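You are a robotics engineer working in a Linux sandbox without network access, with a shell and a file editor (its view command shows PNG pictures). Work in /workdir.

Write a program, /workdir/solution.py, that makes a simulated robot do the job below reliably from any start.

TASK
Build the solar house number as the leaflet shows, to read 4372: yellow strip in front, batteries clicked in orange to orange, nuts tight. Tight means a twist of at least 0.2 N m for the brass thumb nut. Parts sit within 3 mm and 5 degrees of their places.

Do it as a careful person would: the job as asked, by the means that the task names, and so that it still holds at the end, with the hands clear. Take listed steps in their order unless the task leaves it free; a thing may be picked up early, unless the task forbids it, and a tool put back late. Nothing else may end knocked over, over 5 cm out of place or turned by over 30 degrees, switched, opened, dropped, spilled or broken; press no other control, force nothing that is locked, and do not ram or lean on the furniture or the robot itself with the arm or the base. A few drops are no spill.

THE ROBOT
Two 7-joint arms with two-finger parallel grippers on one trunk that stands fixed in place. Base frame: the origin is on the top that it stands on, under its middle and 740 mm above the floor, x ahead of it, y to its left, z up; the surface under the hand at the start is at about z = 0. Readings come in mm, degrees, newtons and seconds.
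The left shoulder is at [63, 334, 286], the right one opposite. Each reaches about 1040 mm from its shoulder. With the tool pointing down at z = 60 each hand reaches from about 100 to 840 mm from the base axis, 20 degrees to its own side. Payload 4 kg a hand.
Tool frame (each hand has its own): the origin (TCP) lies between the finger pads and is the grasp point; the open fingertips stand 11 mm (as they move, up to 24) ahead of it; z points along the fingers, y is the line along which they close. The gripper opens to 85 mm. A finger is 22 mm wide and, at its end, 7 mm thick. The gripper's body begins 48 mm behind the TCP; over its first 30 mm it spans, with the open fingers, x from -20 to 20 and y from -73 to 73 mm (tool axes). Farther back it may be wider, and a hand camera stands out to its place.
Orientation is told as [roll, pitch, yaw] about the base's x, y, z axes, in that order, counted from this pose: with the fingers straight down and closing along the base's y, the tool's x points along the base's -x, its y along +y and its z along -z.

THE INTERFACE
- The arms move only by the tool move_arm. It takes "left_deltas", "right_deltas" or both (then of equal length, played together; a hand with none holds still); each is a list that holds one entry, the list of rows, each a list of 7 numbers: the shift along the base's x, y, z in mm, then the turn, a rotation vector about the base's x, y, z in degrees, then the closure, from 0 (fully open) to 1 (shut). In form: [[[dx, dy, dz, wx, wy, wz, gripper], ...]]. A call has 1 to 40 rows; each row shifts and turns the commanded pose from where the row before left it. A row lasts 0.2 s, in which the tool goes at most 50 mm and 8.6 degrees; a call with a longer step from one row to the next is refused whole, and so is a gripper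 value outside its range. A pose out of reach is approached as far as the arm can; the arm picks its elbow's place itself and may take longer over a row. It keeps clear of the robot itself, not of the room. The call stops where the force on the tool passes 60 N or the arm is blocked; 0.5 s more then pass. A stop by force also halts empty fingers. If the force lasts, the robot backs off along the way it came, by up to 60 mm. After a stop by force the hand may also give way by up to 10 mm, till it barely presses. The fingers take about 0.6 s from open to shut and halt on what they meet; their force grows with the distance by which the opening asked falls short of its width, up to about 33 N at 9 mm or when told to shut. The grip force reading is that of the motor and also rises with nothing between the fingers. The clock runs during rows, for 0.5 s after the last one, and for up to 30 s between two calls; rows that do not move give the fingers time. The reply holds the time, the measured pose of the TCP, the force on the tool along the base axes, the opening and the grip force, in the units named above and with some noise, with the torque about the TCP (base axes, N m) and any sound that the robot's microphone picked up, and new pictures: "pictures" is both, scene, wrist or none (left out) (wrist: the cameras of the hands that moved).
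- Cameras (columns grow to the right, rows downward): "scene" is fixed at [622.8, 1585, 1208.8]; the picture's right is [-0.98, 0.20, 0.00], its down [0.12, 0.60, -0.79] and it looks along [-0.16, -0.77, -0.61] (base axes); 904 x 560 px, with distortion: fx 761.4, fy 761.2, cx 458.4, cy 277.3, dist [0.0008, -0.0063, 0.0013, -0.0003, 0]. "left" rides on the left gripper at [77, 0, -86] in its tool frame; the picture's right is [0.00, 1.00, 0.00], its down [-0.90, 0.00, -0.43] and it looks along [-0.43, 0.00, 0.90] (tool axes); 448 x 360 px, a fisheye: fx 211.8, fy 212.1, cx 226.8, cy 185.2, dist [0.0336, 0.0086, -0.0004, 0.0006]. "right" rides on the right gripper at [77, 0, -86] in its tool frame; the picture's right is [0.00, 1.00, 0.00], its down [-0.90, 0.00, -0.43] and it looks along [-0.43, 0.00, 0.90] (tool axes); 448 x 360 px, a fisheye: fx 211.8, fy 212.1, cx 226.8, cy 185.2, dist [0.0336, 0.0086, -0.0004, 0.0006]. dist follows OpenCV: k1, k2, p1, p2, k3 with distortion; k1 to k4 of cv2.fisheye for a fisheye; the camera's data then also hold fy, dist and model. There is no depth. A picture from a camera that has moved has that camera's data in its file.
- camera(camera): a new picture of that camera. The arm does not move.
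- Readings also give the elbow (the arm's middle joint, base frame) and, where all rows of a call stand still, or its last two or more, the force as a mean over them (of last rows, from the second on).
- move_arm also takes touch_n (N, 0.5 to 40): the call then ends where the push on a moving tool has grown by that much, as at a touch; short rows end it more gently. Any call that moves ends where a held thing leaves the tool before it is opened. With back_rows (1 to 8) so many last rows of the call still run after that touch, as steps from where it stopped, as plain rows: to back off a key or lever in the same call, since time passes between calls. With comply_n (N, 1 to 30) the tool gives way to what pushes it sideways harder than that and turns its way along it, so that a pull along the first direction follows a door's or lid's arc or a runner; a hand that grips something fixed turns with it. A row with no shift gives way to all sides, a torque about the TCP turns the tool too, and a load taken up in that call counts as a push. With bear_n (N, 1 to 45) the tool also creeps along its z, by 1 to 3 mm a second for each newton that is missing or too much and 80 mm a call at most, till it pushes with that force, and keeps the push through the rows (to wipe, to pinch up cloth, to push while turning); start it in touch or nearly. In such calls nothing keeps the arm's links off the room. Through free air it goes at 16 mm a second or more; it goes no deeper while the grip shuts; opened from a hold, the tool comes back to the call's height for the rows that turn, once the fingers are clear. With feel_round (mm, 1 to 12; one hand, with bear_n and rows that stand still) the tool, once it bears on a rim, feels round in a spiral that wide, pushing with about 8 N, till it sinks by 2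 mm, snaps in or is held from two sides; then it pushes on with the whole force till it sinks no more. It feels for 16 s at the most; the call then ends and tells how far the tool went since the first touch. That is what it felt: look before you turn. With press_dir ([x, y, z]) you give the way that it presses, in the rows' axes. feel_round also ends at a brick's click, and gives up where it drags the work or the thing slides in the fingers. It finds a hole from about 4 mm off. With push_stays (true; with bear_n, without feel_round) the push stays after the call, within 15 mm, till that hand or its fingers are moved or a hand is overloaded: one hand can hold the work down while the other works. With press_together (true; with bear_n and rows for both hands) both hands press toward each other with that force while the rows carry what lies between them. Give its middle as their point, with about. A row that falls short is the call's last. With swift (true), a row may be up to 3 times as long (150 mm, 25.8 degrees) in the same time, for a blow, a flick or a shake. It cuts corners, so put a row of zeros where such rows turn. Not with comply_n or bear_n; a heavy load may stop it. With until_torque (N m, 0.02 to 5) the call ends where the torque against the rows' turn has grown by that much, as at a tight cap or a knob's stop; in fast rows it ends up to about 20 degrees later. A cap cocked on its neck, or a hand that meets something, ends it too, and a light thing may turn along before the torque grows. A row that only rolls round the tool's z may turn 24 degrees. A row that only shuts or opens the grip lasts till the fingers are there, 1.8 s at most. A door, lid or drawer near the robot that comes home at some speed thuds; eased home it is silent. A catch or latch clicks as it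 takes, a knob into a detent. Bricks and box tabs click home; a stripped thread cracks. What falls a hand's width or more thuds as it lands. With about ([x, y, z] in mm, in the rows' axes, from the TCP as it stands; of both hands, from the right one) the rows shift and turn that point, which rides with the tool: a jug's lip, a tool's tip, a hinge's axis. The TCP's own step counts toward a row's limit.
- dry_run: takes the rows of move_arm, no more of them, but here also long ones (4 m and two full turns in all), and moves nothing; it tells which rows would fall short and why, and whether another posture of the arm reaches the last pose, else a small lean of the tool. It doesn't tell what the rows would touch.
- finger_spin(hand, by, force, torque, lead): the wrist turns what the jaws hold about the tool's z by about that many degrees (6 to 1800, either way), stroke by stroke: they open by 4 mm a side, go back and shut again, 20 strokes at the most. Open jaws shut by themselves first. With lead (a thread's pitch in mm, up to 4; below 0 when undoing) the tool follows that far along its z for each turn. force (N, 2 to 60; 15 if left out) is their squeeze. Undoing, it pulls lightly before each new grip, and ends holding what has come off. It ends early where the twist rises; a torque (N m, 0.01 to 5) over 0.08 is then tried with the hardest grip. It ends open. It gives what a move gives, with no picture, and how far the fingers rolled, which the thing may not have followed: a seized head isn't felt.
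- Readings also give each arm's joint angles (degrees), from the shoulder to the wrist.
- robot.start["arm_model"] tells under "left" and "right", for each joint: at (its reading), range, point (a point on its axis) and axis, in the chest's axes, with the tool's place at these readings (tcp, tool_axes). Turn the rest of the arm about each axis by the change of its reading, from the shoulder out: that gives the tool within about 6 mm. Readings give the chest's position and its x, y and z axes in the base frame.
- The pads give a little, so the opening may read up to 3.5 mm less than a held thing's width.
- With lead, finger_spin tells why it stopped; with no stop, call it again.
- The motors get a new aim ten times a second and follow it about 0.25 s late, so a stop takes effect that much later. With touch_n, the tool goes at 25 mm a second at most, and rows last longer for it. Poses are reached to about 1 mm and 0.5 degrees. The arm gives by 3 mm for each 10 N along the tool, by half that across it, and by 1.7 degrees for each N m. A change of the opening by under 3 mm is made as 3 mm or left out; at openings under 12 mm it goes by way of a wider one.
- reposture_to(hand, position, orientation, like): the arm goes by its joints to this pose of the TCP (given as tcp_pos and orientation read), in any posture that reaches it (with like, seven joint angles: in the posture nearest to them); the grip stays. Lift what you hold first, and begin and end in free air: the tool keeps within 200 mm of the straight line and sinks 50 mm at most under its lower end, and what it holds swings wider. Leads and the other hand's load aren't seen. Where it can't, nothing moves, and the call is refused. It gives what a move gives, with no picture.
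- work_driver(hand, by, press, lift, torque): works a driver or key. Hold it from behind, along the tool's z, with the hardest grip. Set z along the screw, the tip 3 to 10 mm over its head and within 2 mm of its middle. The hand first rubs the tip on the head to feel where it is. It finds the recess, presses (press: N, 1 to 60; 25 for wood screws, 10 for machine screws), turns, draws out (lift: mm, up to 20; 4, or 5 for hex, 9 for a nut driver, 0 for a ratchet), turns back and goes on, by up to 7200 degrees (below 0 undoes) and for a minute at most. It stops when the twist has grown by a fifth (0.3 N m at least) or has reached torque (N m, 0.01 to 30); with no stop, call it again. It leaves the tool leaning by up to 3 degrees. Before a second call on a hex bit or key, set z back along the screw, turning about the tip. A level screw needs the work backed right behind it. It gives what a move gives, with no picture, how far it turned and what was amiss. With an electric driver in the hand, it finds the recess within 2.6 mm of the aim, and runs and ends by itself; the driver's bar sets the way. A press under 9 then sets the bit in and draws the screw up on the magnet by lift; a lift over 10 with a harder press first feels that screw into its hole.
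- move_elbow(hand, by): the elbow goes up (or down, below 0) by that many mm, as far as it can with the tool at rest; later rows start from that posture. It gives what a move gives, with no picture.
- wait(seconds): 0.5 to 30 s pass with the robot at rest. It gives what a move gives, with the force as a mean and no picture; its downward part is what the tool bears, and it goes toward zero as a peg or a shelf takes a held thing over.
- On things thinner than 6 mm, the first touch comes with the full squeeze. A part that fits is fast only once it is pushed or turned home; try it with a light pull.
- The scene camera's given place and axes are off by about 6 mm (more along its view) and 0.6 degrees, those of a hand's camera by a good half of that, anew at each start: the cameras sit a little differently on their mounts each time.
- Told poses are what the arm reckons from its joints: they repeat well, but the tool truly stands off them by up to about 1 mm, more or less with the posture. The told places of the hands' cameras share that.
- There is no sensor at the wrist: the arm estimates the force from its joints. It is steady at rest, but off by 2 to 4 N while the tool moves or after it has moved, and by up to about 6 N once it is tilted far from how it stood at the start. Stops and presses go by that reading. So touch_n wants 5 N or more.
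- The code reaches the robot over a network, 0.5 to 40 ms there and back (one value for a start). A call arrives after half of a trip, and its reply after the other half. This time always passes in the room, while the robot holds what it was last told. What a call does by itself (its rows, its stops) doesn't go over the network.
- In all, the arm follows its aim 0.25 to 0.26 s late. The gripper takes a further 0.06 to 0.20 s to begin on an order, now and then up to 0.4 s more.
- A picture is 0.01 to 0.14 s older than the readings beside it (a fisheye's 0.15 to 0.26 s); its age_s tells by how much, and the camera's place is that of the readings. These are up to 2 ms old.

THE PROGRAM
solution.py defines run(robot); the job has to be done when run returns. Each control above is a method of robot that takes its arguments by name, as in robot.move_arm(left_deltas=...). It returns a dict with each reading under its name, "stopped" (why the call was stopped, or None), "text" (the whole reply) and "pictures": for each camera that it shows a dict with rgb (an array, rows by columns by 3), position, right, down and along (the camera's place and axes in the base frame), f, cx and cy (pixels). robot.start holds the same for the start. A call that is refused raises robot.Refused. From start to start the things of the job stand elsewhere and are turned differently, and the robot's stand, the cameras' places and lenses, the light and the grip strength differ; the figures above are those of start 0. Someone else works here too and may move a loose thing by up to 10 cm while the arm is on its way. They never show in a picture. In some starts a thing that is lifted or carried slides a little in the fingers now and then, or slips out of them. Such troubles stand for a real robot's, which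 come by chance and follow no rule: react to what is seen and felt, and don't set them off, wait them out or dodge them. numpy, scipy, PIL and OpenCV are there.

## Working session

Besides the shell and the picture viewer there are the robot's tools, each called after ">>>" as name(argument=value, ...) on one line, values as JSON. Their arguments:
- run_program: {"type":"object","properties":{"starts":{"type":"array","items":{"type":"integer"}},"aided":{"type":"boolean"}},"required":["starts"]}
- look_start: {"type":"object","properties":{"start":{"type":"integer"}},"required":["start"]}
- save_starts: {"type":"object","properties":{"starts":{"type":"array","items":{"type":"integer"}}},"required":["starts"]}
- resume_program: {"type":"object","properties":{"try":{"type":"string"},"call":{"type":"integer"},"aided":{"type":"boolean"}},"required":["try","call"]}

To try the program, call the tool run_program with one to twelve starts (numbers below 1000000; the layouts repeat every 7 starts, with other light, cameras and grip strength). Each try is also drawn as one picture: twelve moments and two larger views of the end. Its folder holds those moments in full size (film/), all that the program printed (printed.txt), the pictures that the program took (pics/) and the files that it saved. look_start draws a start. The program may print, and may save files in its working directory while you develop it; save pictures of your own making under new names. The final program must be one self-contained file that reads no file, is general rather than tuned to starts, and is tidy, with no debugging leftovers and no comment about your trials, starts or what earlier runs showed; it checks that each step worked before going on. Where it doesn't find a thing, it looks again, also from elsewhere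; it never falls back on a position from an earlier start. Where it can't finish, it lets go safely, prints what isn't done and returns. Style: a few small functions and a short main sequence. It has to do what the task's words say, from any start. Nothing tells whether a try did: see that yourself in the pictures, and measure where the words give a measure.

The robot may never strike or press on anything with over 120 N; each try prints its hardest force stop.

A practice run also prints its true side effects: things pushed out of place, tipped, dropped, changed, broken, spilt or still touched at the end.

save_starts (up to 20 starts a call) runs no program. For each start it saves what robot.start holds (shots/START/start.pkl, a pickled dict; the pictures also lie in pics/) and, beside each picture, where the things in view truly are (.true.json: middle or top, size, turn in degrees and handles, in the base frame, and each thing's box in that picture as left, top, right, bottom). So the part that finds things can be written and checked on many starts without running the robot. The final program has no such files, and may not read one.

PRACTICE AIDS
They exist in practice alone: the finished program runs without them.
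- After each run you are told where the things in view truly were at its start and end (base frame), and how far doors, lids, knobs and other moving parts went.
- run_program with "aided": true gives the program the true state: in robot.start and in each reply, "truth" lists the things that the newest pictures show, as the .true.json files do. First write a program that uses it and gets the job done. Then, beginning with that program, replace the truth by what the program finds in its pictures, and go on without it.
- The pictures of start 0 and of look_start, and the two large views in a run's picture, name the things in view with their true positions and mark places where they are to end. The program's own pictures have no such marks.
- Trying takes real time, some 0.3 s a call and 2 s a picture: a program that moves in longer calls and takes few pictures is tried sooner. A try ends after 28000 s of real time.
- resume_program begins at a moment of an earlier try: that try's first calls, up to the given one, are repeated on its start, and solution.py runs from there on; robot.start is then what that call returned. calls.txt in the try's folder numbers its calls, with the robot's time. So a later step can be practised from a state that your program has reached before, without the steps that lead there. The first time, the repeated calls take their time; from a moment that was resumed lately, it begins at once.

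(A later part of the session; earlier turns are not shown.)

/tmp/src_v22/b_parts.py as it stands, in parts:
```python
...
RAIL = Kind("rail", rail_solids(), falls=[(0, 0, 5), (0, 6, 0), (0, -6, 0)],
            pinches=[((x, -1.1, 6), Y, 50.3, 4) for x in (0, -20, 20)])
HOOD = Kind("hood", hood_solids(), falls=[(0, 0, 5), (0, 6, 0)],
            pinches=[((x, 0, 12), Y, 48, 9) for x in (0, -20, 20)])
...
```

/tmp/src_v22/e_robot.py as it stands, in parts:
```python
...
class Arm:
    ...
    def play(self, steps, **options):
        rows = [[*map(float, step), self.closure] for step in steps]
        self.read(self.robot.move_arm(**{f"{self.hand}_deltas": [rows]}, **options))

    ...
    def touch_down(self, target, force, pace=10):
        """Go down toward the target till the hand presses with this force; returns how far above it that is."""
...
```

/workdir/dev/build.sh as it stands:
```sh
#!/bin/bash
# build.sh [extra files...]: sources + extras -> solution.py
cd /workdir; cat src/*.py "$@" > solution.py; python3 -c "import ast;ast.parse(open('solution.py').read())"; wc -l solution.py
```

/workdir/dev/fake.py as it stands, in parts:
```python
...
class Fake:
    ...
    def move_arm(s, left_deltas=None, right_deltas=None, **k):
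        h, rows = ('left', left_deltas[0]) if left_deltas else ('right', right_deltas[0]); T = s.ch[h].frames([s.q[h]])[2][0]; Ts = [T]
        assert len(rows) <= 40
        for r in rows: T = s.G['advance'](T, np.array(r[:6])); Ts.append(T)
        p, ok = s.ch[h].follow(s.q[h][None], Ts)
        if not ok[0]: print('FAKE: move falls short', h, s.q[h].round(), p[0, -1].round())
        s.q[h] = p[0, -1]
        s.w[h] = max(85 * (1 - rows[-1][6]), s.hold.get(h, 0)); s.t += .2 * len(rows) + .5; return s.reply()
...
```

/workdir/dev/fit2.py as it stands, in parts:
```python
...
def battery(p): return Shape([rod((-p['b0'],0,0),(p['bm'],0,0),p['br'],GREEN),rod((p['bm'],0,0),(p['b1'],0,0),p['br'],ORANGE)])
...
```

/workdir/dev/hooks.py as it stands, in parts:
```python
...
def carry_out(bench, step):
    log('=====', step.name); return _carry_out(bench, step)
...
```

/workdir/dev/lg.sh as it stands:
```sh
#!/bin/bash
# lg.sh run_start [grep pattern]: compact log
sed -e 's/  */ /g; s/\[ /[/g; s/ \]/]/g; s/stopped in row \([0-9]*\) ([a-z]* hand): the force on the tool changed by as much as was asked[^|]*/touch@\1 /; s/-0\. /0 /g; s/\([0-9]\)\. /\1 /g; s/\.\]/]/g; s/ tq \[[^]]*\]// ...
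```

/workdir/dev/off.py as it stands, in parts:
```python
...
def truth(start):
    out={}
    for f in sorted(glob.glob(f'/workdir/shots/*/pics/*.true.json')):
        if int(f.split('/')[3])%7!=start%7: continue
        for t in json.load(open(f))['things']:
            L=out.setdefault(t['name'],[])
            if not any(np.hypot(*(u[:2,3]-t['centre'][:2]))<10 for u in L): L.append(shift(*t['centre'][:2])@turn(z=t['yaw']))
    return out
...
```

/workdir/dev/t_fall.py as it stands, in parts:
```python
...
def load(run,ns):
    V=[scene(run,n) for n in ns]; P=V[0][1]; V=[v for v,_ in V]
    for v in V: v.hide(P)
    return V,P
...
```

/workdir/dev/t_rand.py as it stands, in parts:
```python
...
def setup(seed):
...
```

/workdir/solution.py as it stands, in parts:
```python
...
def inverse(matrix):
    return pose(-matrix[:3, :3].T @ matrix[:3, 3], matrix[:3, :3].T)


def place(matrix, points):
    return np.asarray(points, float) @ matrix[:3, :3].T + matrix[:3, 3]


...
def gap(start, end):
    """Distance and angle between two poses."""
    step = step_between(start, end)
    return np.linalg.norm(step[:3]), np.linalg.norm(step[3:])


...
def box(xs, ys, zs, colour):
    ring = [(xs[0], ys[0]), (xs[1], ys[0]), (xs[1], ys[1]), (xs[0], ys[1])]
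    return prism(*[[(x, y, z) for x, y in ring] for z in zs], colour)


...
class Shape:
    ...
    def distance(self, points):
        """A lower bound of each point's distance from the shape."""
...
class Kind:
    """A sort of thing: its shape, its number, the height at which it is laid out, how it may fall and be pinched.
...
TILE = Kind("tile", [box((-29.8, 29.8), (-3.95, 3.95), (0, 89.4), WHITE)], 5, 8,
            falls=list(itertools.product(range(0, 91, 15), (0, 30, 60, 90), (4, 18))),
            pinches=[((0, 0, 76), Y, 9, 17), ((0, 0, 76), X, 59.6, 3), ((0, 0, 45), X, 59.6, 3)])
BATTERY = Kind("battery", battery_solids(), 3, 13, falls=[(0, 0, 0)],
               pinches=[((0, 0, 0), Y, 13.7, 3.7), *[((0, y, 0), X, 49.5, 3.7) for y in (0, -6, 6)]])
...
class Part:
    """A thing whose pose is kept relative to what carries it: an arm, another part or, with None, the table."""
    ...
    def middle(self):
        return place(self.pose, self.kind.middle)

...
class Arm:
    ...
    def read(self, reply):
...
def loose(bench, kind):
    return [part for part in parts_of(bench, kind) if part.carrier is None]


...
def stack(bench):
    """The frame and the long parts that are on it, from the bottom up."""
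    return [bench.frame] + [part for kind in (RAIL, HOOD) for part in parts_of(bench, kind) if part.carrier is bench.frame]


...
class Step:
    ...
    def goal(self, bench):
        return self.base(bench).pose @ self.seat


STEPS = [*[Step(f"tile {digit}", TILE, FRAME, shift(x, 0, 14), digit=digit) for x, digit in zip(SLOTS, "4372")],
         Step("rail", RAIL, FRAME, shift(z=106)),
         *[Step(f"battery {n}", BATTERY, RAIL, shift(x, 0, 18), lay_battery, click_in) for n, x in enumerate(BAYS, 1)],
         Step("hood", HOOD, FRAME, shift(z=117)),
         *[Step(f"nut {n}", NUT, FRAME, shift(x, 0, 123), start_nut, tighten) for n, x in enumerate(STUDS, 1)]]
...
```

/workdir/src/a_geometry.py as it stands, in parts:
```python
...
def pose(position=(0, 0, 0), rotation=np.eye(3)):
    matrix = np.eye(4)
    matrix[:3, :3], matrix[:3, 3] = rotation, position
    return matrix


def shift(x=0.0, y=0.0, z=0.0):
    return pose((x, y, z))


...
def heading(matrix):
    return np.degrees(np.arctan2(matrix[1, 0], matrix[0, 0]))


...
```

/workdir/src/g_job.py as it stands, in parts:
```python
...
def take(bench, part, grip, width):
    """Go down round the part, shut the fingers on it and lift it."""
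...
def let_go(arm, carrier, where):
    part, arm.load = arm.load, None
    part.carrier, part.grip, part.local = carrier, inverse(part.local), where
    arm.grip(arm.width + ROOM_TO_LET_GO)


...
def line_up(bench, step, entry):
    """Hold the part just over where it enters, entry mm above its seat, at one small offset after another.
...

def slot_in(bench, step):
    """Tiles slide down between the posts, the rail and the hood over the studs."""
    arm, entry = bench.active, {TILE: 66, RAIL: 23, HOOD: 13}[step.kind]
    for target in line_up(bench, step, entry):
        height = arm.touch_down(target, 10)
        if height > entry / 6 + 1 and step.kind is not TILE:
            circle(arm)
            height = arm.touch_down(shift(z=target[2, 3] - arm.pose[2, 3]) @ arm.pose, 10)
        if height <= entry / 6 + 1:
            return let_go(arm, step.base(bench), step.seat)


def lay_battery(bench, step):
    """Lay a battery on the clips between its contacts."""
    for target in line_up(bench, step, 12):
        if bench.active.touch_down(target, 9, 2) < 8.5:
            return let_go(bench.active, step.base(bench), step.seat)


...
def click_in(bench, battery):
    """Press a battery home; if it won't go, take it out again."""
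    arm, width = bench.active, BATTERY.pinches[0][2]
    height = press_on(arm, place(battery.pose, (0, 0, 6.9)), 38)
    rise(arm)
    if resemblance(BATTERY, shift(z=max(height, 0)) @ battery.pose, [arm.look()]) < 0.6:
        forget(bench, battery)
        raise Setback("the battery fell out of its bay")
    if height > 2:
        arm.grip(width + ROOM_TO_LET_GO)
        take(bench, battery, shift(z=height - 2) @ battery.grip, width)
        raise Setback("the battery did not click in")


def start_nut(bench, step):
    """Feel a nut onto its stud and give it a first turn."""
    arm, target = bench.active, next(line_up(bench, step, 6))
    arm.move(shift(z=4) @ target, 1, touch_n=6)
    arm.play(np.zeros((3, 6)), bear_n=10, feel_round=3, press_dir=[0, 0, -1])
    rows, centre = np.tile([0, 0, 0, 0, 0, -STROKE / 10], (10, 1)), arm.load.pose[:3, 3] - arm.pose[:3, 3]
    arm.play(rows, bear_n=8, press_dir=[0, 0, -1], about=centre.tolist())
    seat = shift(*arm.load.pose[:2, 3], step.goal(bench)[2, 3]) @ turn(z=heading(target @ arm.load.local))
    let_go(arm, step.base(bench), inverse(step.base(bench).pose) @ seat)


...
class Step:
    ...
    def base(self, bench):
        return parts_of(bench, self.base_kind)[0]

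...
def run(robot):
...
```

```bash
cd /workdir; python3 - <<'EOF'
import sys; sys.path.insert(0,'dev'); from ed import *
sub('src/g_job.py',[('''    """Lay a battery on the clips between its contacts."""
    for target in line_up(bench, step, 12):
        if bench.active.touch_down(target, 9, 2) < 8.5:
            return let_go(bench.active, step.base(bench), step.seat)
''','''    """Lay a battery on its clips, feeling for the way between the contacts."""
    arm = bench.active
    for target in line_up(bench, step, 12):
        if arm.touch_down(target, 9, 2) > 3:
            feel_round(arm, 4)
        if arm.pose[2, 3] - target[2, 3] < 8.5:
            return let_go(arm, step.base(bench), step.seat)
'''),('''        take(bench, battery, shift(z=height - 2) @ battery.grip, width)
''','''        battery.local = shift(z=height - 1.5) @ battery.local
        take(bench, battery, battery.grip, width)
'''),('''    arm.play(np.zeros((3, 6)), bear_n=10, feel_round=3, press_dir=[0, 0, -1])
''','''    feel_round(arm, 3)
'''),('''def slot_in(bench, step):''','''def feel_round(arm, width):
    arm.play(np.zeros((3, 6)), bear_n=10, feel_round=width, press_dir=[0, 0, -1])


def slot_in(bench, step):''')])
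import off,numpy as np
for s in range(7):
    T=off.truth(s); print(s,{k.split()[-1] if 'tile' not in k else k.split()[1]:[(tuple(int(v) for v in p[:2,3]),round(off.heading(p))) for p in L] for k,L in T.items() if not('five' in k)})
EOF
dev/lg.sh 024_start36 "." 220 | awk '/===== hood/{p=1} p' | grep -v route | head -30
```

```text
0 {'frame': [((395, 189), -132)], 'four': [((659, 382), -119)], 'three': [((545, 403), -119)], 'seven': [((699, 452), -119)], 'two': [((622, 539), -119)], 'rail': [((260, 303), -137)], 'hood': [((186, -129), -129)], 'battery': [((166, 15), -55), ((132, -10), 125), ((97, -34), -55)], 'nut': [((50, 100), -116), ((33, -153), -134)], 'leaflet': [((581, 19), -134)], 'rest': [((132, -10), -145)], 'tile': [((632, 444), -119)]}
1 {'frame': [((365, 244), -134)], 'four': [((468, 540), -150)], 'three': [((381, 617), -150)], 'seven': [((538, 580), -150)], 'two': [((516, 695), -150)], 'rail': [((262, 361), -128)], 'hood': [((126, -31), -144)], 'battery': [((135, 179), -33), ((113, 144), 147), ((90, 109), -33)], 'nut': [((1, 106), -107), ((-91, 75), -109)], 'leaflet': [((579, 106), -114)], 'tile': [((476, 608), -150)], 'rest': [((113, 144), -123)]}
2 {'frame': [((250, 48), -72)], 'four': [((337, 372), -91)], 'three': [((226, 335), -91)], 'seven': [((338, 452), -91)], 'two': [((228, 491), -91)], 'rail': [((108, 58), -92)], 'hood': [((278, -310), -87)], 'battery': [((0, -156), 19), ((14, -196), -161), ((28, -235), 19)], 'nut': [((124, -264), -116), ((6, -393), -109)], 'leaflet': [((531, 50), -88)], 'box': [((560, -500), -83)], 'tile': [((283, 413), -91)]}
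3 {'frame': [((301, 294), -89)], 'four': [((314, 611), -105)], 'three': [((198, 604), -105)], 'seven': [((335, 688), -105)], 'two': [((239, 754), -105)], 'rail': [((176, 300), -97)], 'hood': [((349, -108), -108)], 'battery': [((112, 78), 33), ((135, 42), -147), ((158, 7), 33)], 'nut': [((140, -104), -104), ((225, -186), -69)], 'tile': [((272, 664), -105)], 'leaflet': [((545, 413), -107)], 'rest': [((135, 42), -57)]}
4 {'frame': [((258, -32), -83)], 'four': [((340, 306), -64)], 'three': [((258, 224), -64)], 'seven': [((304, 378), -64)], 'two': [((189, 363), -64)], 'rail': [((122, -38), -102)], 'hood': [((363, -407), -113)], 'battery': [((185, -269), -12), ((176, -310), 168), ((168, -351), -12)], 'nut': [((109, -456), -107), ((208, -479), -67)], 'leaflet': [((526, -11), -95)], 'box': [((610, -600), -83)], 'rest': [((176, -310), -102)], 'tile': [((273, 318), -64)]}
5 {'frame': [((340, 297), -103)], 'four': [((224, 618), -61)], 'three': [((147, 531), -61)], 'seven': [((185, 687), -61)], 'two': [((71, 667), -61)], 'rail': [((200, 294), -96)], 'hood': [((314, -109), -85)], 'battery': [((143, 68), -15), ((132, 28), 165), ((121, -13), -15)], 'nut': [((174, -103), -109), ((242, -108), -98)], 'leaflet': [((622, 347), -93)], 'rest': [((132, 28), -105)], 'tile': [((157, 626), -61)]}
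6 {'frame': [((340, 304), -95)], 'four': [((257, 585), -89)], 'three': [((148, 544), -89)], 'seven': [((255, 665), -89)], 'two': [((144, 700), -89)], 'rail': [((195, 316), -73)], 'hood': [((379, -105), -78)], 'battery': [((113, 73), 9), ((120, 32), -171), ((126, -10), 9)], 'nut': [((262, -87), -66), ((150, -129), -104)], 'leaflet': [((618, 450), -82)], 'tile': [((201, 623), -89)], 'rest': [((120, 32), -81)]}
[283 t471] ===== hood
[283 t471] pick hood right lean 0 [75 10 0 118 0 51 -39]
[287 t478] fit v59 hood 0.94 d[-0.2 -0.2 0 0 0 0] 
[289 t480] fit v60 hood 0.00 d[0.6 -0.9 0 0 0 -0.1] 
[289 t480] SETBACK the hood is no longer where it was
[302 t505] spot hood [61, 62, 63, 64] [([77.0, -67.0, 11.0], -144, 0, None, 'new')] cpu 3
[302 t505] truth []
```

```bash
cd /workdir; cat > dev/t_move.py <<'EOF'
"""Planner-only Monte Carlo: t_move.py STEPNAMES N layouts...; the part is shifted by 50-100 mm before its step."""
import sys,os,time,copy; sys.path.insert(0,'/workdir/dev'); import t_rand; from t_rand import *
names,N=sys.argv[1].split(','),int(sys.argv[2])
def pts(p,G): return G['place'](p.pose,np.stack(np.meshgrid(*[np.linspace(*p.kind.shape.bounds[:,i],n) for i,n in enumerate((23,5,2))]),-1).reshape(-1,3))
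import numpy as np
for st in map(int,sys.argv[3:]):
  os.makedirs(f'/tmp/w/m{st}',exist_ok=True); os.chdir(f'/tmp/w/m{st}')
  for name in names:
    res=[]; t=time.time()
    for n in range(N):
        G,r,b=setup(st); globals().update({k:v for k,v in G.items() if not k.startswith('__')}); g=np.random.default_rng([st,n])
        if os.path.exists('log.txt'): os.remove('log.txt')
        for s in STEPS:
            p=min([p for p in loose(b,s.kind) if p.digit==s.digit],key=lambda p:gap(p.pose,s.goal(b))[0])
            if s.name==name: break
            b.bare.append(Part(p.kind,p.pose)); p.carrier,p.local=s.base(b),s.seat
        k=p.local; rests=[Part(Kind('r',[box((-62,62),(-32,32),(0,12),None)]),L) for n_,LL in off.truth(st).items() if 'rest' in n_ for L in LL] if st<7 else []
        for _ in range(300):
            a=g.uniform(0,2*np.pi); p.local=shift(*g.uniform(50,100)*np.array([np.cos(a),np.sin(a)]))@k
            if s.kind in (TILE,BATTERY): p.local[2,3]=0 if s.kind is TILE else 6.9
            Q=pts(p,G)
            if all(o.kind.shape.distance(place(inverse(o.pose),Q)).min()>10 for o in b.parts+rests if o is not p): break
        else: continue
        where=p.middle[:2].round().astype(int).tolist()
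        try: carry_out(b,s); ok=''
        except Missing as e: ok='FAIL %s %s'%(where,e)
        L=open('log.txt').read().split('\n'); res.append(ok or '.'.join(l.split('lean ')[1].split()[0] for l in L if ' pick ' in l)+'!'*sum('SETBACK' in l for l in L))
    print(st,name,' '.join(res),'cpu %.0f'%(time.time()-t),flush=True)
EOF
dev/build.sh dev/hooks.py; cp solution.py /tmp/solA.py; export OMP_NUM_THREADS=1 OPENBLAS_NUM_THREADS=1; (SOL=/tmp/solA.py timeout 560 python3 dev/t_move.py hood,rail 10 0 1 2 3 > /tmp/m1.txt 2>&1 &  SOL=/tmp/solA.py timeout 560 python3 dev/t_move.py hood,rail 10 4 5 6 > /tmp/m2.txt 2>&1; wait); cat /tmp/m1.txt /tmp/m2.txt | cut -c1-400
```

```text
1592 solution.py
0 hood 0 0 0 0 0 0 0 0 0 0 cpu 6
0 rail 0 0 0 10 0 0 0 0 0 10 cpu 4
1 hood 0 0 0 0 0 0 0 10 0 0 cpu 5
1 rail 0 0 0 0 0 0 0 0 0 0 cpu 5
2 hood 10 0 0 0 10 0 0 0 0 0 cpu 6
2 rail FAIL [107, -21] the rail is out of reach 10 20 FAIL [101, -16] the rail is out of reach FAIL [120, -13] the rail is out of reach 0 10 32 FAIL [98, -22] the rail is out of reach FAIL [87, 6] the rail is out of reach cpu 23
3 hood 0 0 0 0 0 0 0 0 0 0 cpu 10
3 rail 32 32 32 10 10 32 FAIL [157, 350] the rail is out of reach 45 32 FAIL [154, 346] the rail is out of reach cpu 6
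FAKE: move falls short right [120. -41.  79.  98.  40.  91. 136.] [120. -37.  76.  89.  37. 100. 140.]
FAKE: move falls short right [120. -37.  76.  89.  37. 100. 140.] [120. -37.  76.  89.  37. 100. 140.]
FAKE: move falls short right [120. -41.  79.  98.  40.  91. 136.] [120. -37.  76.  89.  37. 100. 140.]
FAKE: move falls short right [120. -37.  76.  89.  37. 100. 140.] [120. -37.  76.  89.  37. 100. 140.]
FAKE: move falls short right [120. -41.  79.  98.  40.  91. 136.] [120. -37.  76.  89.  37. 100. 140.]
FAKE: move falls short right [120. -37.  76.  89.  37. 100. 140.] [120. -37.  76.  89.  37. 100. 140.]
FAKE: move falls short right [120. -41.  79.  98.  40.  91. 136.] [120. -37.  76.  89.  37. 100. 140.]
FAKE: move falls short right [120. -37.  76.  89.  37. 100. 140.] [120. -37.  76.  89.  37. 100. 140.]
FAKE: move falls short right [120. -41.  79.  98.  40.  91. 136.] [120. -37.  76.  89.  37. 100. 140.]
FAKE: move falls short right [120. -37.  76.  89.  37. 100. 140.] [120. -37.  76.  89.  37. 100. 140.]
FAKE: move falls short right [120. -41.  79.  98.  40.  91. 136.] [120. -37.  76.  89.  37. 100. 140.]
FAKE: move falls short right [120. -37.  76.  89.  37. 100. 140.] [120. -37.  76.  89.  37. 100. 140.]
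FAKE: move falls short right [120. -41.  79.  98.  40.  91. 136.] [120. -37.  76.  89.  37. 100. 140.]
FAKE: move falls short right [120. -37.  76.  89.  37. 100. 140.] [120. -37.  76.  89.  37. 100. 140.]
FAKE: move falls short right [120. -41.  79.  98.  40.  91. 136.] [120. -37.  76.  89.  37. 100. 140.]
FAKE: move falls short right [120. -37.  76.  89.  37. 100. 140.] [120. -37.  76.  89.  37. 100. 140.]
FAKE: move falls short right [120. -41.  79.  98.  40.  91. 136.] [120. -37.  76.  89.  37. 100. 140.]
FAKE: move falls short right [120. -37.  76.  89.  37. 100. 140.] [120. -37.  76.  89.  37. 100. 140.]
FAKE: move falls short right [120. -41.  79.  98.  40.  91. 136.] [120. -37.  76.  89.  37. 100. 140.]
FAKE: move falls short right [120. -37.  76.  89.  37. 100. 140.] [120. -37.  76.  89.  37. 100. 140.]
4 hood 0 0 0 0 0 0 0 0 0 0 cpu 9
FAKE: move falls short right [120. -41.  79.  98.  40.  91. 136.] [120. -37.  76.  89.  37. 100. 140.]
FAKE: move falls short right [120. -41.  79.  98.  40.  91. 136.] [120. -37.  76.  89.  37. 100. 140.]
FAKE: move falls short right [120. -41.  79.  98.  40.  91. 136.] [120. -37.  76.  89.  37. 100. 140.]
FAKE: move falls short right [120. -41.  79.  98.  40.  91. 136.] [120. -37.  76.  89.  37. 100. 140.]
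FAKE: move falls short right [120. -41.  79.  98.  40.  91. 136.] [120. -37.  76.  89.  37. 100. 140.]
FAKE: move falls short right [120. -37.  76.  89.  37. 100. 140.] [120. -37.  76.  89.  37. 100. 140.]
FAKE: move falls short right [120. -41.  79.  98.  40.  91. 136.] [120. -37.  76.  89.  37. 100. 140.]
FAKE: move falls short right [120. -37.  76.  89.  37. 100. 140.] [120. -37.  76.  89.  37. 100. 140.]
FAKE: move falls short right [120. -41.  79.  98.  40.  91. 136.] [120. -37.  76.  89.  37. 100. 140.]
FAKE: move falls short right [120. -41.  79.  98.  40.  91. 136.] [120. -37.  76.  89.  37. 100. 140.]
FAKE: move falls short right [120. -41.  79.  98.  40.  91. 136.] [120. -37.  76.  89.  37. 100. 140.]
FAKE: move falls short right [120. -37.  76.  89.  37. 100. 140.] [120. -37.  76.  89.  37. 100. 140.]
FAKE: move falls short right [120. -41.  79.  98.  40.  91. 136.] [120. -37.  76.  89.  37. 100. 140.]
4 rail 0 0 10 0 20 20 0 10 20 0 cpu 11
5 hood 0 0 0 0 0 0 0 0 0 0 cpu 5
5 rail 0 0 10 FAIL [143, 296] the rail is out of reach 32 FAIL [153, 344] the rail is out of reach 0 10 32 0 cpu 6
6 hood 0 0 0 0 0 0 0 0 0 0 cpu 5
6 rail FAIL [147, 366] the rail is out of reach 45 10 10 45 32 20 10 32 FAIL [148, 347] the rail is out of reach cpu 7
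```

```bash
cd /workdir; python3 - <<'EOF'
import sys; sys.path.insert(0,'dev'); from ed import *
sub('src/b_parts.py',[("for x in (0, -20, 20)])\nHOOD","for x in (0, -20, 20, -50, 50, -85, 85)])\nHOOD"),("for x in (0, -20, 20)])\nTILE","for x in (0, -20, 20, -50, 50, -85, 85)])\nTILE")])
EOF
sed -i "s/if not ok\[0\]: print/if not ok[0] and s.t > 3: print/" dev/fake.py
dev/build.sh dev/hooks.py; cp solution.py /tmp/solA.py; export OMP_NUM_THREADS=1 OPENBLAS_NUM_THREADS=1; (SOL=/tmp/solA.py timeout 560 python3 dev/t_move.py rail,hood 30 0 1 2 3 > /tmp/m1.txt 2>&1 &  SOL=/tmp/solA.py timeout 560 python3 dev/t_move.py rail,hood 30 4 5 6 > /tmp/m2.txt 2>&1; wait); cat /tmp/m1.txt /tmp/m2.txt | sed 's/ the [a-z]* is out of reach//g' | cut -c1-400
```

```text
1592 solution.py
0 rail 0 0 0 10 0 0 0 0 0 0 0 0 10 0 0 0 0 0 0 0 0 0 0 0 0 10 0 0 0 0 cpu 14
0 hood 0 0 0 0 0 0 0 0 0 0 0 0 0 0 0 0 0 0 0 0 0 0 0 0 0 0 0 0 0 0 cpu 14
1 rail 0 0 0 0 0 0 0 0 0 0 0 0 0 0 0 0 0 0 0 0 10 0 10 0 10 10 10 0 0 0 cpu 14
1 hood 0 0 0 0 0 0 0 10 0 0 0 0 0 0 10 0 0 0 0 0 0 0 0 0 0 0 0 0 0 0 cpu 21
2 rail 10 10 0 10 10 0 10 10 10 0 10 0 10 10 10 10 10 0 10 0 10 10 0 10 10 0 0 10 10 0 cpu 59
2 hood 10 0 0 0 10 0 0 0 0 0 10 0 10 0 0 10 0 10 0 0 10 10 0 0 0 10 0 10 10 0 cpu 16
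3 rail 32 32 32 10 10 32 32 32 32 32 32 0 10 32 32 32 0 32 32 32 32 32 10 10 32 10 0 10 32 32 cpu 18
3 hood 0 0 0 0 0 0 0 0 0 0 0 0 0 0 0 0 0 0 0 0 0 0 0 0 0 0 0 0 0 0 cpu 28
4 rail 0 0 10 0 20 0 0 10 0 0 0 0 0 0 0 0 0 0 0 10 0 0 0 0 10 0 0 0 0 10 cpu 28
4 hood 0 0 0 0 0 0 0 0 0 0 0 0 0 0 0 0 0 0 0 0 0 0 0 0 0 0 0 0 0 0 cpu 19
5 rail 0 0 10 10 10 32 0 10 32 0 10 10 32 32 0 20 10 10 32 10 32 10 10 10 10 32 10 0 10 10 cpu 18
5 hood 0 0 0 0 0 0 0 0 0 0 0 0 0 0 0 0 0 0 0 0 0 0 0 0 0 0 0 0 0 0 cpu 17
FAKE: move falls short right [66. 64.  0. 31. -0. 85. 19.] [66. 65.  0. 18. -0. 97. 19.]
FAKE: move falls short right [66. 64.  0. 31. -0. 85. 19.] [66. 65.  0. 18. -0. 97. 19.]
FAKE: move falls short right [66. 64.  0. 31. -0. 85. 19.] [66. 65.  0. 18. -0. 97. 19.]
FAKE: move falls short right [66. 64.  0. 31. -0. 85. 19.] [66. 65.  0. 18. -0. 97. 19.]
FAKE: move falls short right [66. 64.  0. 31. -0. 85. 19.] [66. 65.  0. 18. -0. 97. 19.]
FAKE: move falls short right [66. 64.  0. 31. -0. 85. 19.] [66. 65.  0. 18. -0. 97. 19.]
FAKE: move falls short right [66. 64.  0. 31. -0. 85. 19.] [66. 65.  0. 18. -0. 97. 19.]
6 rail 20 32 10 10 0 0 0 10 0 0 10 10 10 20 0 10 10 0 0 0 0 10 20 10 20 0 0 0 32 32 cpu 23
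6 hood 0 0 0 0 0 0 0 0 0 0 0 0 0 0 0 0 0 0 0 0 0 0 0 0 0 0 0 0 0 0 cpu 17
```

```bash
cd /workdir; export OMP_NUM_THREADS=1 OPENBLAS_NUM_THREADS=1; (SOL=/tmp/solA.py timeout 570 python3 dev/t_move.py "nut 1,nut 2" 16 0 1 2 > /tmp/m1.txt 2>&1 &  SOL=/tmp/solA.py timeout 570 python3 dev/t_move.py "nut 1,nut 2" 16 3 4 5 6 > /tmp/m2.txt 2>&1; wait); cat /tmp/m1.txt /tmp/m2.txt | sed 's/ the [a-z]* is out of reach//g' | cut -c1-400 | uniq; for s in 32 33 35 36 37 38 39 40 41 42 43; do echo $s $((s%7)) $(dev/lg.sh 024_start$s "no longer|moved" 100 | sed 's/.*SETBACK the //; s/ is no longer.*//'); done
```

```text
0 nut 1 0 0 0 0 0 0 0 0 0 0 0 0 0 0 0 0 cpu 54
0 nut 2 0 0 0 0 0 0 0 0 20.0 0 0 0 0 0 0 0 cpu 65
1 nut 1 0.0 0.0 0.0 0 0.0 0.0 0.0 0.0 0.0 0.0 0.0 10.0 20.0 0.0 0.0 10.0 cpu 306
3 nut 1 0 0 0 0 0 0 0 0 0 0 0 0 0 0 0 0 cpu 57
3 nut 2 0 0 0 0 0 0 0 0 0 0 0 0 0 0 0 0 cpu 53
32 4 nut
33 5
35 0
36 1 hood
37 2 nut
38 3
39 4 frame has been moved frame has been moved
40 5
41 6
42 0
43 1 nut
```

```bash
cd /workdir; tail -5 /tmp/w/m4/log.txt | cut -c1-200; tail -3 /tmp/w/m1/log.txt | cut -c1-200; export OMP_NUM_THREADS=1 OPENBLAS_NUM_THREADS=1; cat > /tmp/prof.py <<'EOF'
import cProfile,pstats,sys,runpy
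sys.argv=['t_move.py','nut 1','2','4']
cProfile.run("runpy.run_path('/workdir/dev/t_move.py',run_name='__main__')",'/tmp/p.out')
pstats.Stats('/tmp/p.out').sort_stats('cumtime').print_stats(22)
EOF
SOL=/tmp/solA.py timeout 400 python3 /tmp/prof.py | cut -c1-150 | tail -36
```

```text
[2 t2] ===== nut 1
[2 t2] ===== nut 2
4 nut 1 20.0 32.0 cpu 99
Tue Dec 29 05:05:11 2026    /tmp/p.out

         69453355 function calls (69380455 primitive calls) in 80.016 seconds

   Ordered by: cumulative time
   List reduced from 2535 to 22 due to restriction <22>

   ncalls  tottime  percall  cumtime  percall filename:lineno(function)
    428/1    0.072    0.000  100.269  100.269 {built-in method builtins.exec}
        1    0.000    0.000  100.269  100.269 <string>:1(<module>)
        1    0.000    0.000  100.269  100.269 <frozen runpy>:269(run_path)
        1    0.000    0.000  100.265  100.265 <frozen runpy>:91(_run_module_code)
        1    0.000    0.000  100.265  100.265 <frozen runpy>:65(_run_code)
        1    0.001    0.001  100.265  100.265 /workdir/dev/t_move.py:1(<module>)
        1    0.000    0.000   54.848   54.848 <string>:1570(carry_out)
        1    0.000    0.000   54.848   54.848 <string>:1480(carry_out)
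        1    0.000    0.000   54.100   54.100 <string>:1589(fetch)
        1    0.000    0.000   54.100   54.100 <string>:1305(fetch)
        1    0.000    0.000   51.446   51.446 <string>:1289(restage)
      232    0.065    0.000   49.365    0.213 <string>:1168(way_down)
       14    0.017    0.001   42.966    3.069 <string>:1183(choose_grip)
     1583    0.101    0.000   42.773    0.027 <string>:820(approach)
     1788    0.309    0.000   34.959    0.020 <string>:364(follow)
    36122    3.847    0.000   28.725    0.001 <string>:329(converge)
     2965    0.414    0.000   10.386    0.004 <string>:804(room)
   114478    5.675    0.000    7.482    0.000 <string>:315(frames)
```

```bash
cd /workdir; export OMP_NUM_THREADS=1 OPENBLAS_NUM_THREADS=1; SOL=/tmp/solA.py nohup python3 dev/t_move.py "nut 1,nut 2" 12 2 5 6 4 1 > /tmp/m3.txt 2>&1 &
cd /workdir; for d in runs/0*; do if [ -f $d/log.txt ] && ! grep -q "X3" $d/log.txt; then n=$(grep -c "slipped out" $d/log.txt); last=$(grep "=====" $d/log.txt | tail -1 | sed 's/.*===== //'); echo "$(basename $d) [$last] $(grep 'slipped out' $d/log.txt | sed -E 's/^\[([0-9]+).*SETBACK the ([a-z]*).*/\2@\1/' | tr '\n' ' ')"; fi; done | awk 'NF>0' | column -c 200 | head -50
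```

```text
bash: column: command not found
```

```bash
cd /workdir; dev/lg.sh 024_start42 "." 260 | awk '/===== rail/{p=1} p' | head -24; cat runs/024_start42/printed.txt
```

```text
[104 t184] ===== rail
[104 t184] pick rail right lean 0 [72 56 0 37 0 87 -29]
[105 t185] route left [38 12 -1 115 0 52 -87] -> [-110 9 0 74 0 97 0] c 30 vias 0 cpu 0.1
[108 t194] route right [1 -15 1 96 0 99 -0] -> [72 56 0 37 0 87 -29] c 30 vias 0 cpu 0.1
[111 t201] fit v25 rail 0.98 d[0 0.3 0 0 0 -0.1] 
[113 t203] fit v26 rail 0.98 d[0.5 0 0 0 0 -0] 
[116 t209] route right [72 56 0 38 0 86 -29] -> [67 52 0 45 0 83 -19] c 30 vias 0 cpu 0.1
[117 t209] reply right [259.7 303 196.4] f [-0.1, -1.5, -0.1] w 0.0 | stopped (right hand): the held thing left the tool; the commanded pose is now the measured one | heard: thud
[117 t209] SETBACK the rail slipped out of the fingers
[118 t210] route right [72 56 0 38 0 86 -29] -> [0 -15 0 96 0 99 0] c 30 vias 0 cpu 0.1
[120 t215] route left [-108 9 3 74 -1 97 1] -> [-80 -6 0 140 -31 69 -71] c 30 vias 0 cpu 0.0
[123 t221] route left [-81 -6 -1 140 -31 70 -71] -> [78 7 0 129 30 70 86] c 30 vias 1 cpu 0.1
[128 t233] route left [78 7 0 129 30 70 86] -> [25 25 0 99 10 90 28] c 30 vias 0 cpu 0.1
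[130 t237] route left [24 25 -1 99 10 90 28] -> [-36 29 0 102 -7 84 84] c 30 vias 0 cpu 0.1
[133 t242] spot rail [27, 28, 29, 30] [] cpu 14
[133 t242] truth []
[133 t242] route left [-36 28 1 103 -7 84 85] -> [-59 -9 0 142 -40 61 -85] c 30 vias 0 cpu 0.1
[137 t268] route left [-57 -9 2 142 -40 61 -86] -> [72 5 0 128 32 70 46] c 30 vias 1 cpu 0.1
[142 t279] route left [66 5 -7 127 32 70 46] -> [26 33 0 85 9 96 28] c 30 vias 0 cpu 0.1
[144 t283] route left [26 33 0 86 9 96 27] -> [-28 31 0 98 -11 85 78] c 30 vias 0 cpu 0.1
[146 t287] spot rail [31, 32, 33, 34] [] cpu 14
[146 t287] truth []
[146 t287] route left [-28 31 0 98 -11 84 78] -> [-115 5 0 128 -13 80 -3] c 30 vias 0 cpu 0.1
[149 t308] route left [-108 4 8 128 -14 80 -3] -> [95 23 0 132 17 73 69] c 30 vias 1 cpu 0.6
Not done: rail, battery 1, battery 2, battery 3, hood, nut 1, nut 2 (no loose rail was found)
```

```bash
cd /workdir; for d in runs/0*; do if [ -f $d/log.txt ] && ! grep -q "X3" $d/log.txt; then last=$(grep "=====" $d/log.txt | tail -1 | sed 's/.*===== //'); echo -n "$(basename $d | sed 's/_start/:/')[$last]$(grep 'slipped out' $d/log.txt | sed -E 's/^\[([0-9]+).*SETBACK the ([a-z]*).*/\2@\1/' | tr '\n' ' ') | "; fi; done; echo; python3 - <<'EOF'
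import sys; sys.path.insert(0,'/workdir/dev'); from refit import *
import cv2
ims=[]
for n in (27,28,29,30):
    d=pickle.load(open(f'/workdir/runs/024_start42/v{n:03d}.pkl','rb')); ims.append(cv2.resize(d['pic']['rgb'][...,::-1],None,fx=1.5,fy=1.5))
cv2.imwrite('/workdir/v/m.png',np.vstack([np.hstack(ims[:2]),np.hstack(ims[2:])]))
EOF
```

```text
006:5[] | 007:4[] | 008:4[] | 009:4[] | 010:4[] | 011:4[] | 012:4[] | 013:4[] | 014:4[] | 015:4[] | 016:20[] | 016:21[] | 016:22[] | 016:23[] | 016:24[] | 016:25[] | 016:26[] | 016:27[] | 016:28[] | 016:29[] | 016:30[] | 016:31[] | 017:20[] | 017:21[] | 017:22[] | 017:23[] | 017:24[] | 017:25[] | 017:26[] | 018:2[tile 7] | 018:3[battery 1] | 018:5[hood] | 019:1[battery 1]rail@118  | 019:2[battery 2] | 019:3[nut 2] | 019:5[nut 1] | 020:0[nut 2] | 020:1[nut 2]nut@299 nut@331  | 020:2[battery 2] | 020:4[tile 2]tile@118  | 020:5[nut 2] | 020:6[nut 2] | 021:2[] | 022:10[] | 022:11[] | 022:12[] | 022:13[] | 022:7[] | 022:8[] | 022:9[] | 023:102[] | 024:32[nut 2] | 024:33[nut 2]tile@129  | 024:34[tile 3] | 024:35[nut 2] | 024:36[hood] | 024:37[nut 2]nut@511 nut@585  | 024:38[nut 2] | 024:39[nut 2] | 024:40[nut 2] | 024:41[nut 2] | 024:42[rail]rail@117  | 024:43[nut 2] | 025:32[battery 3] | 
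```

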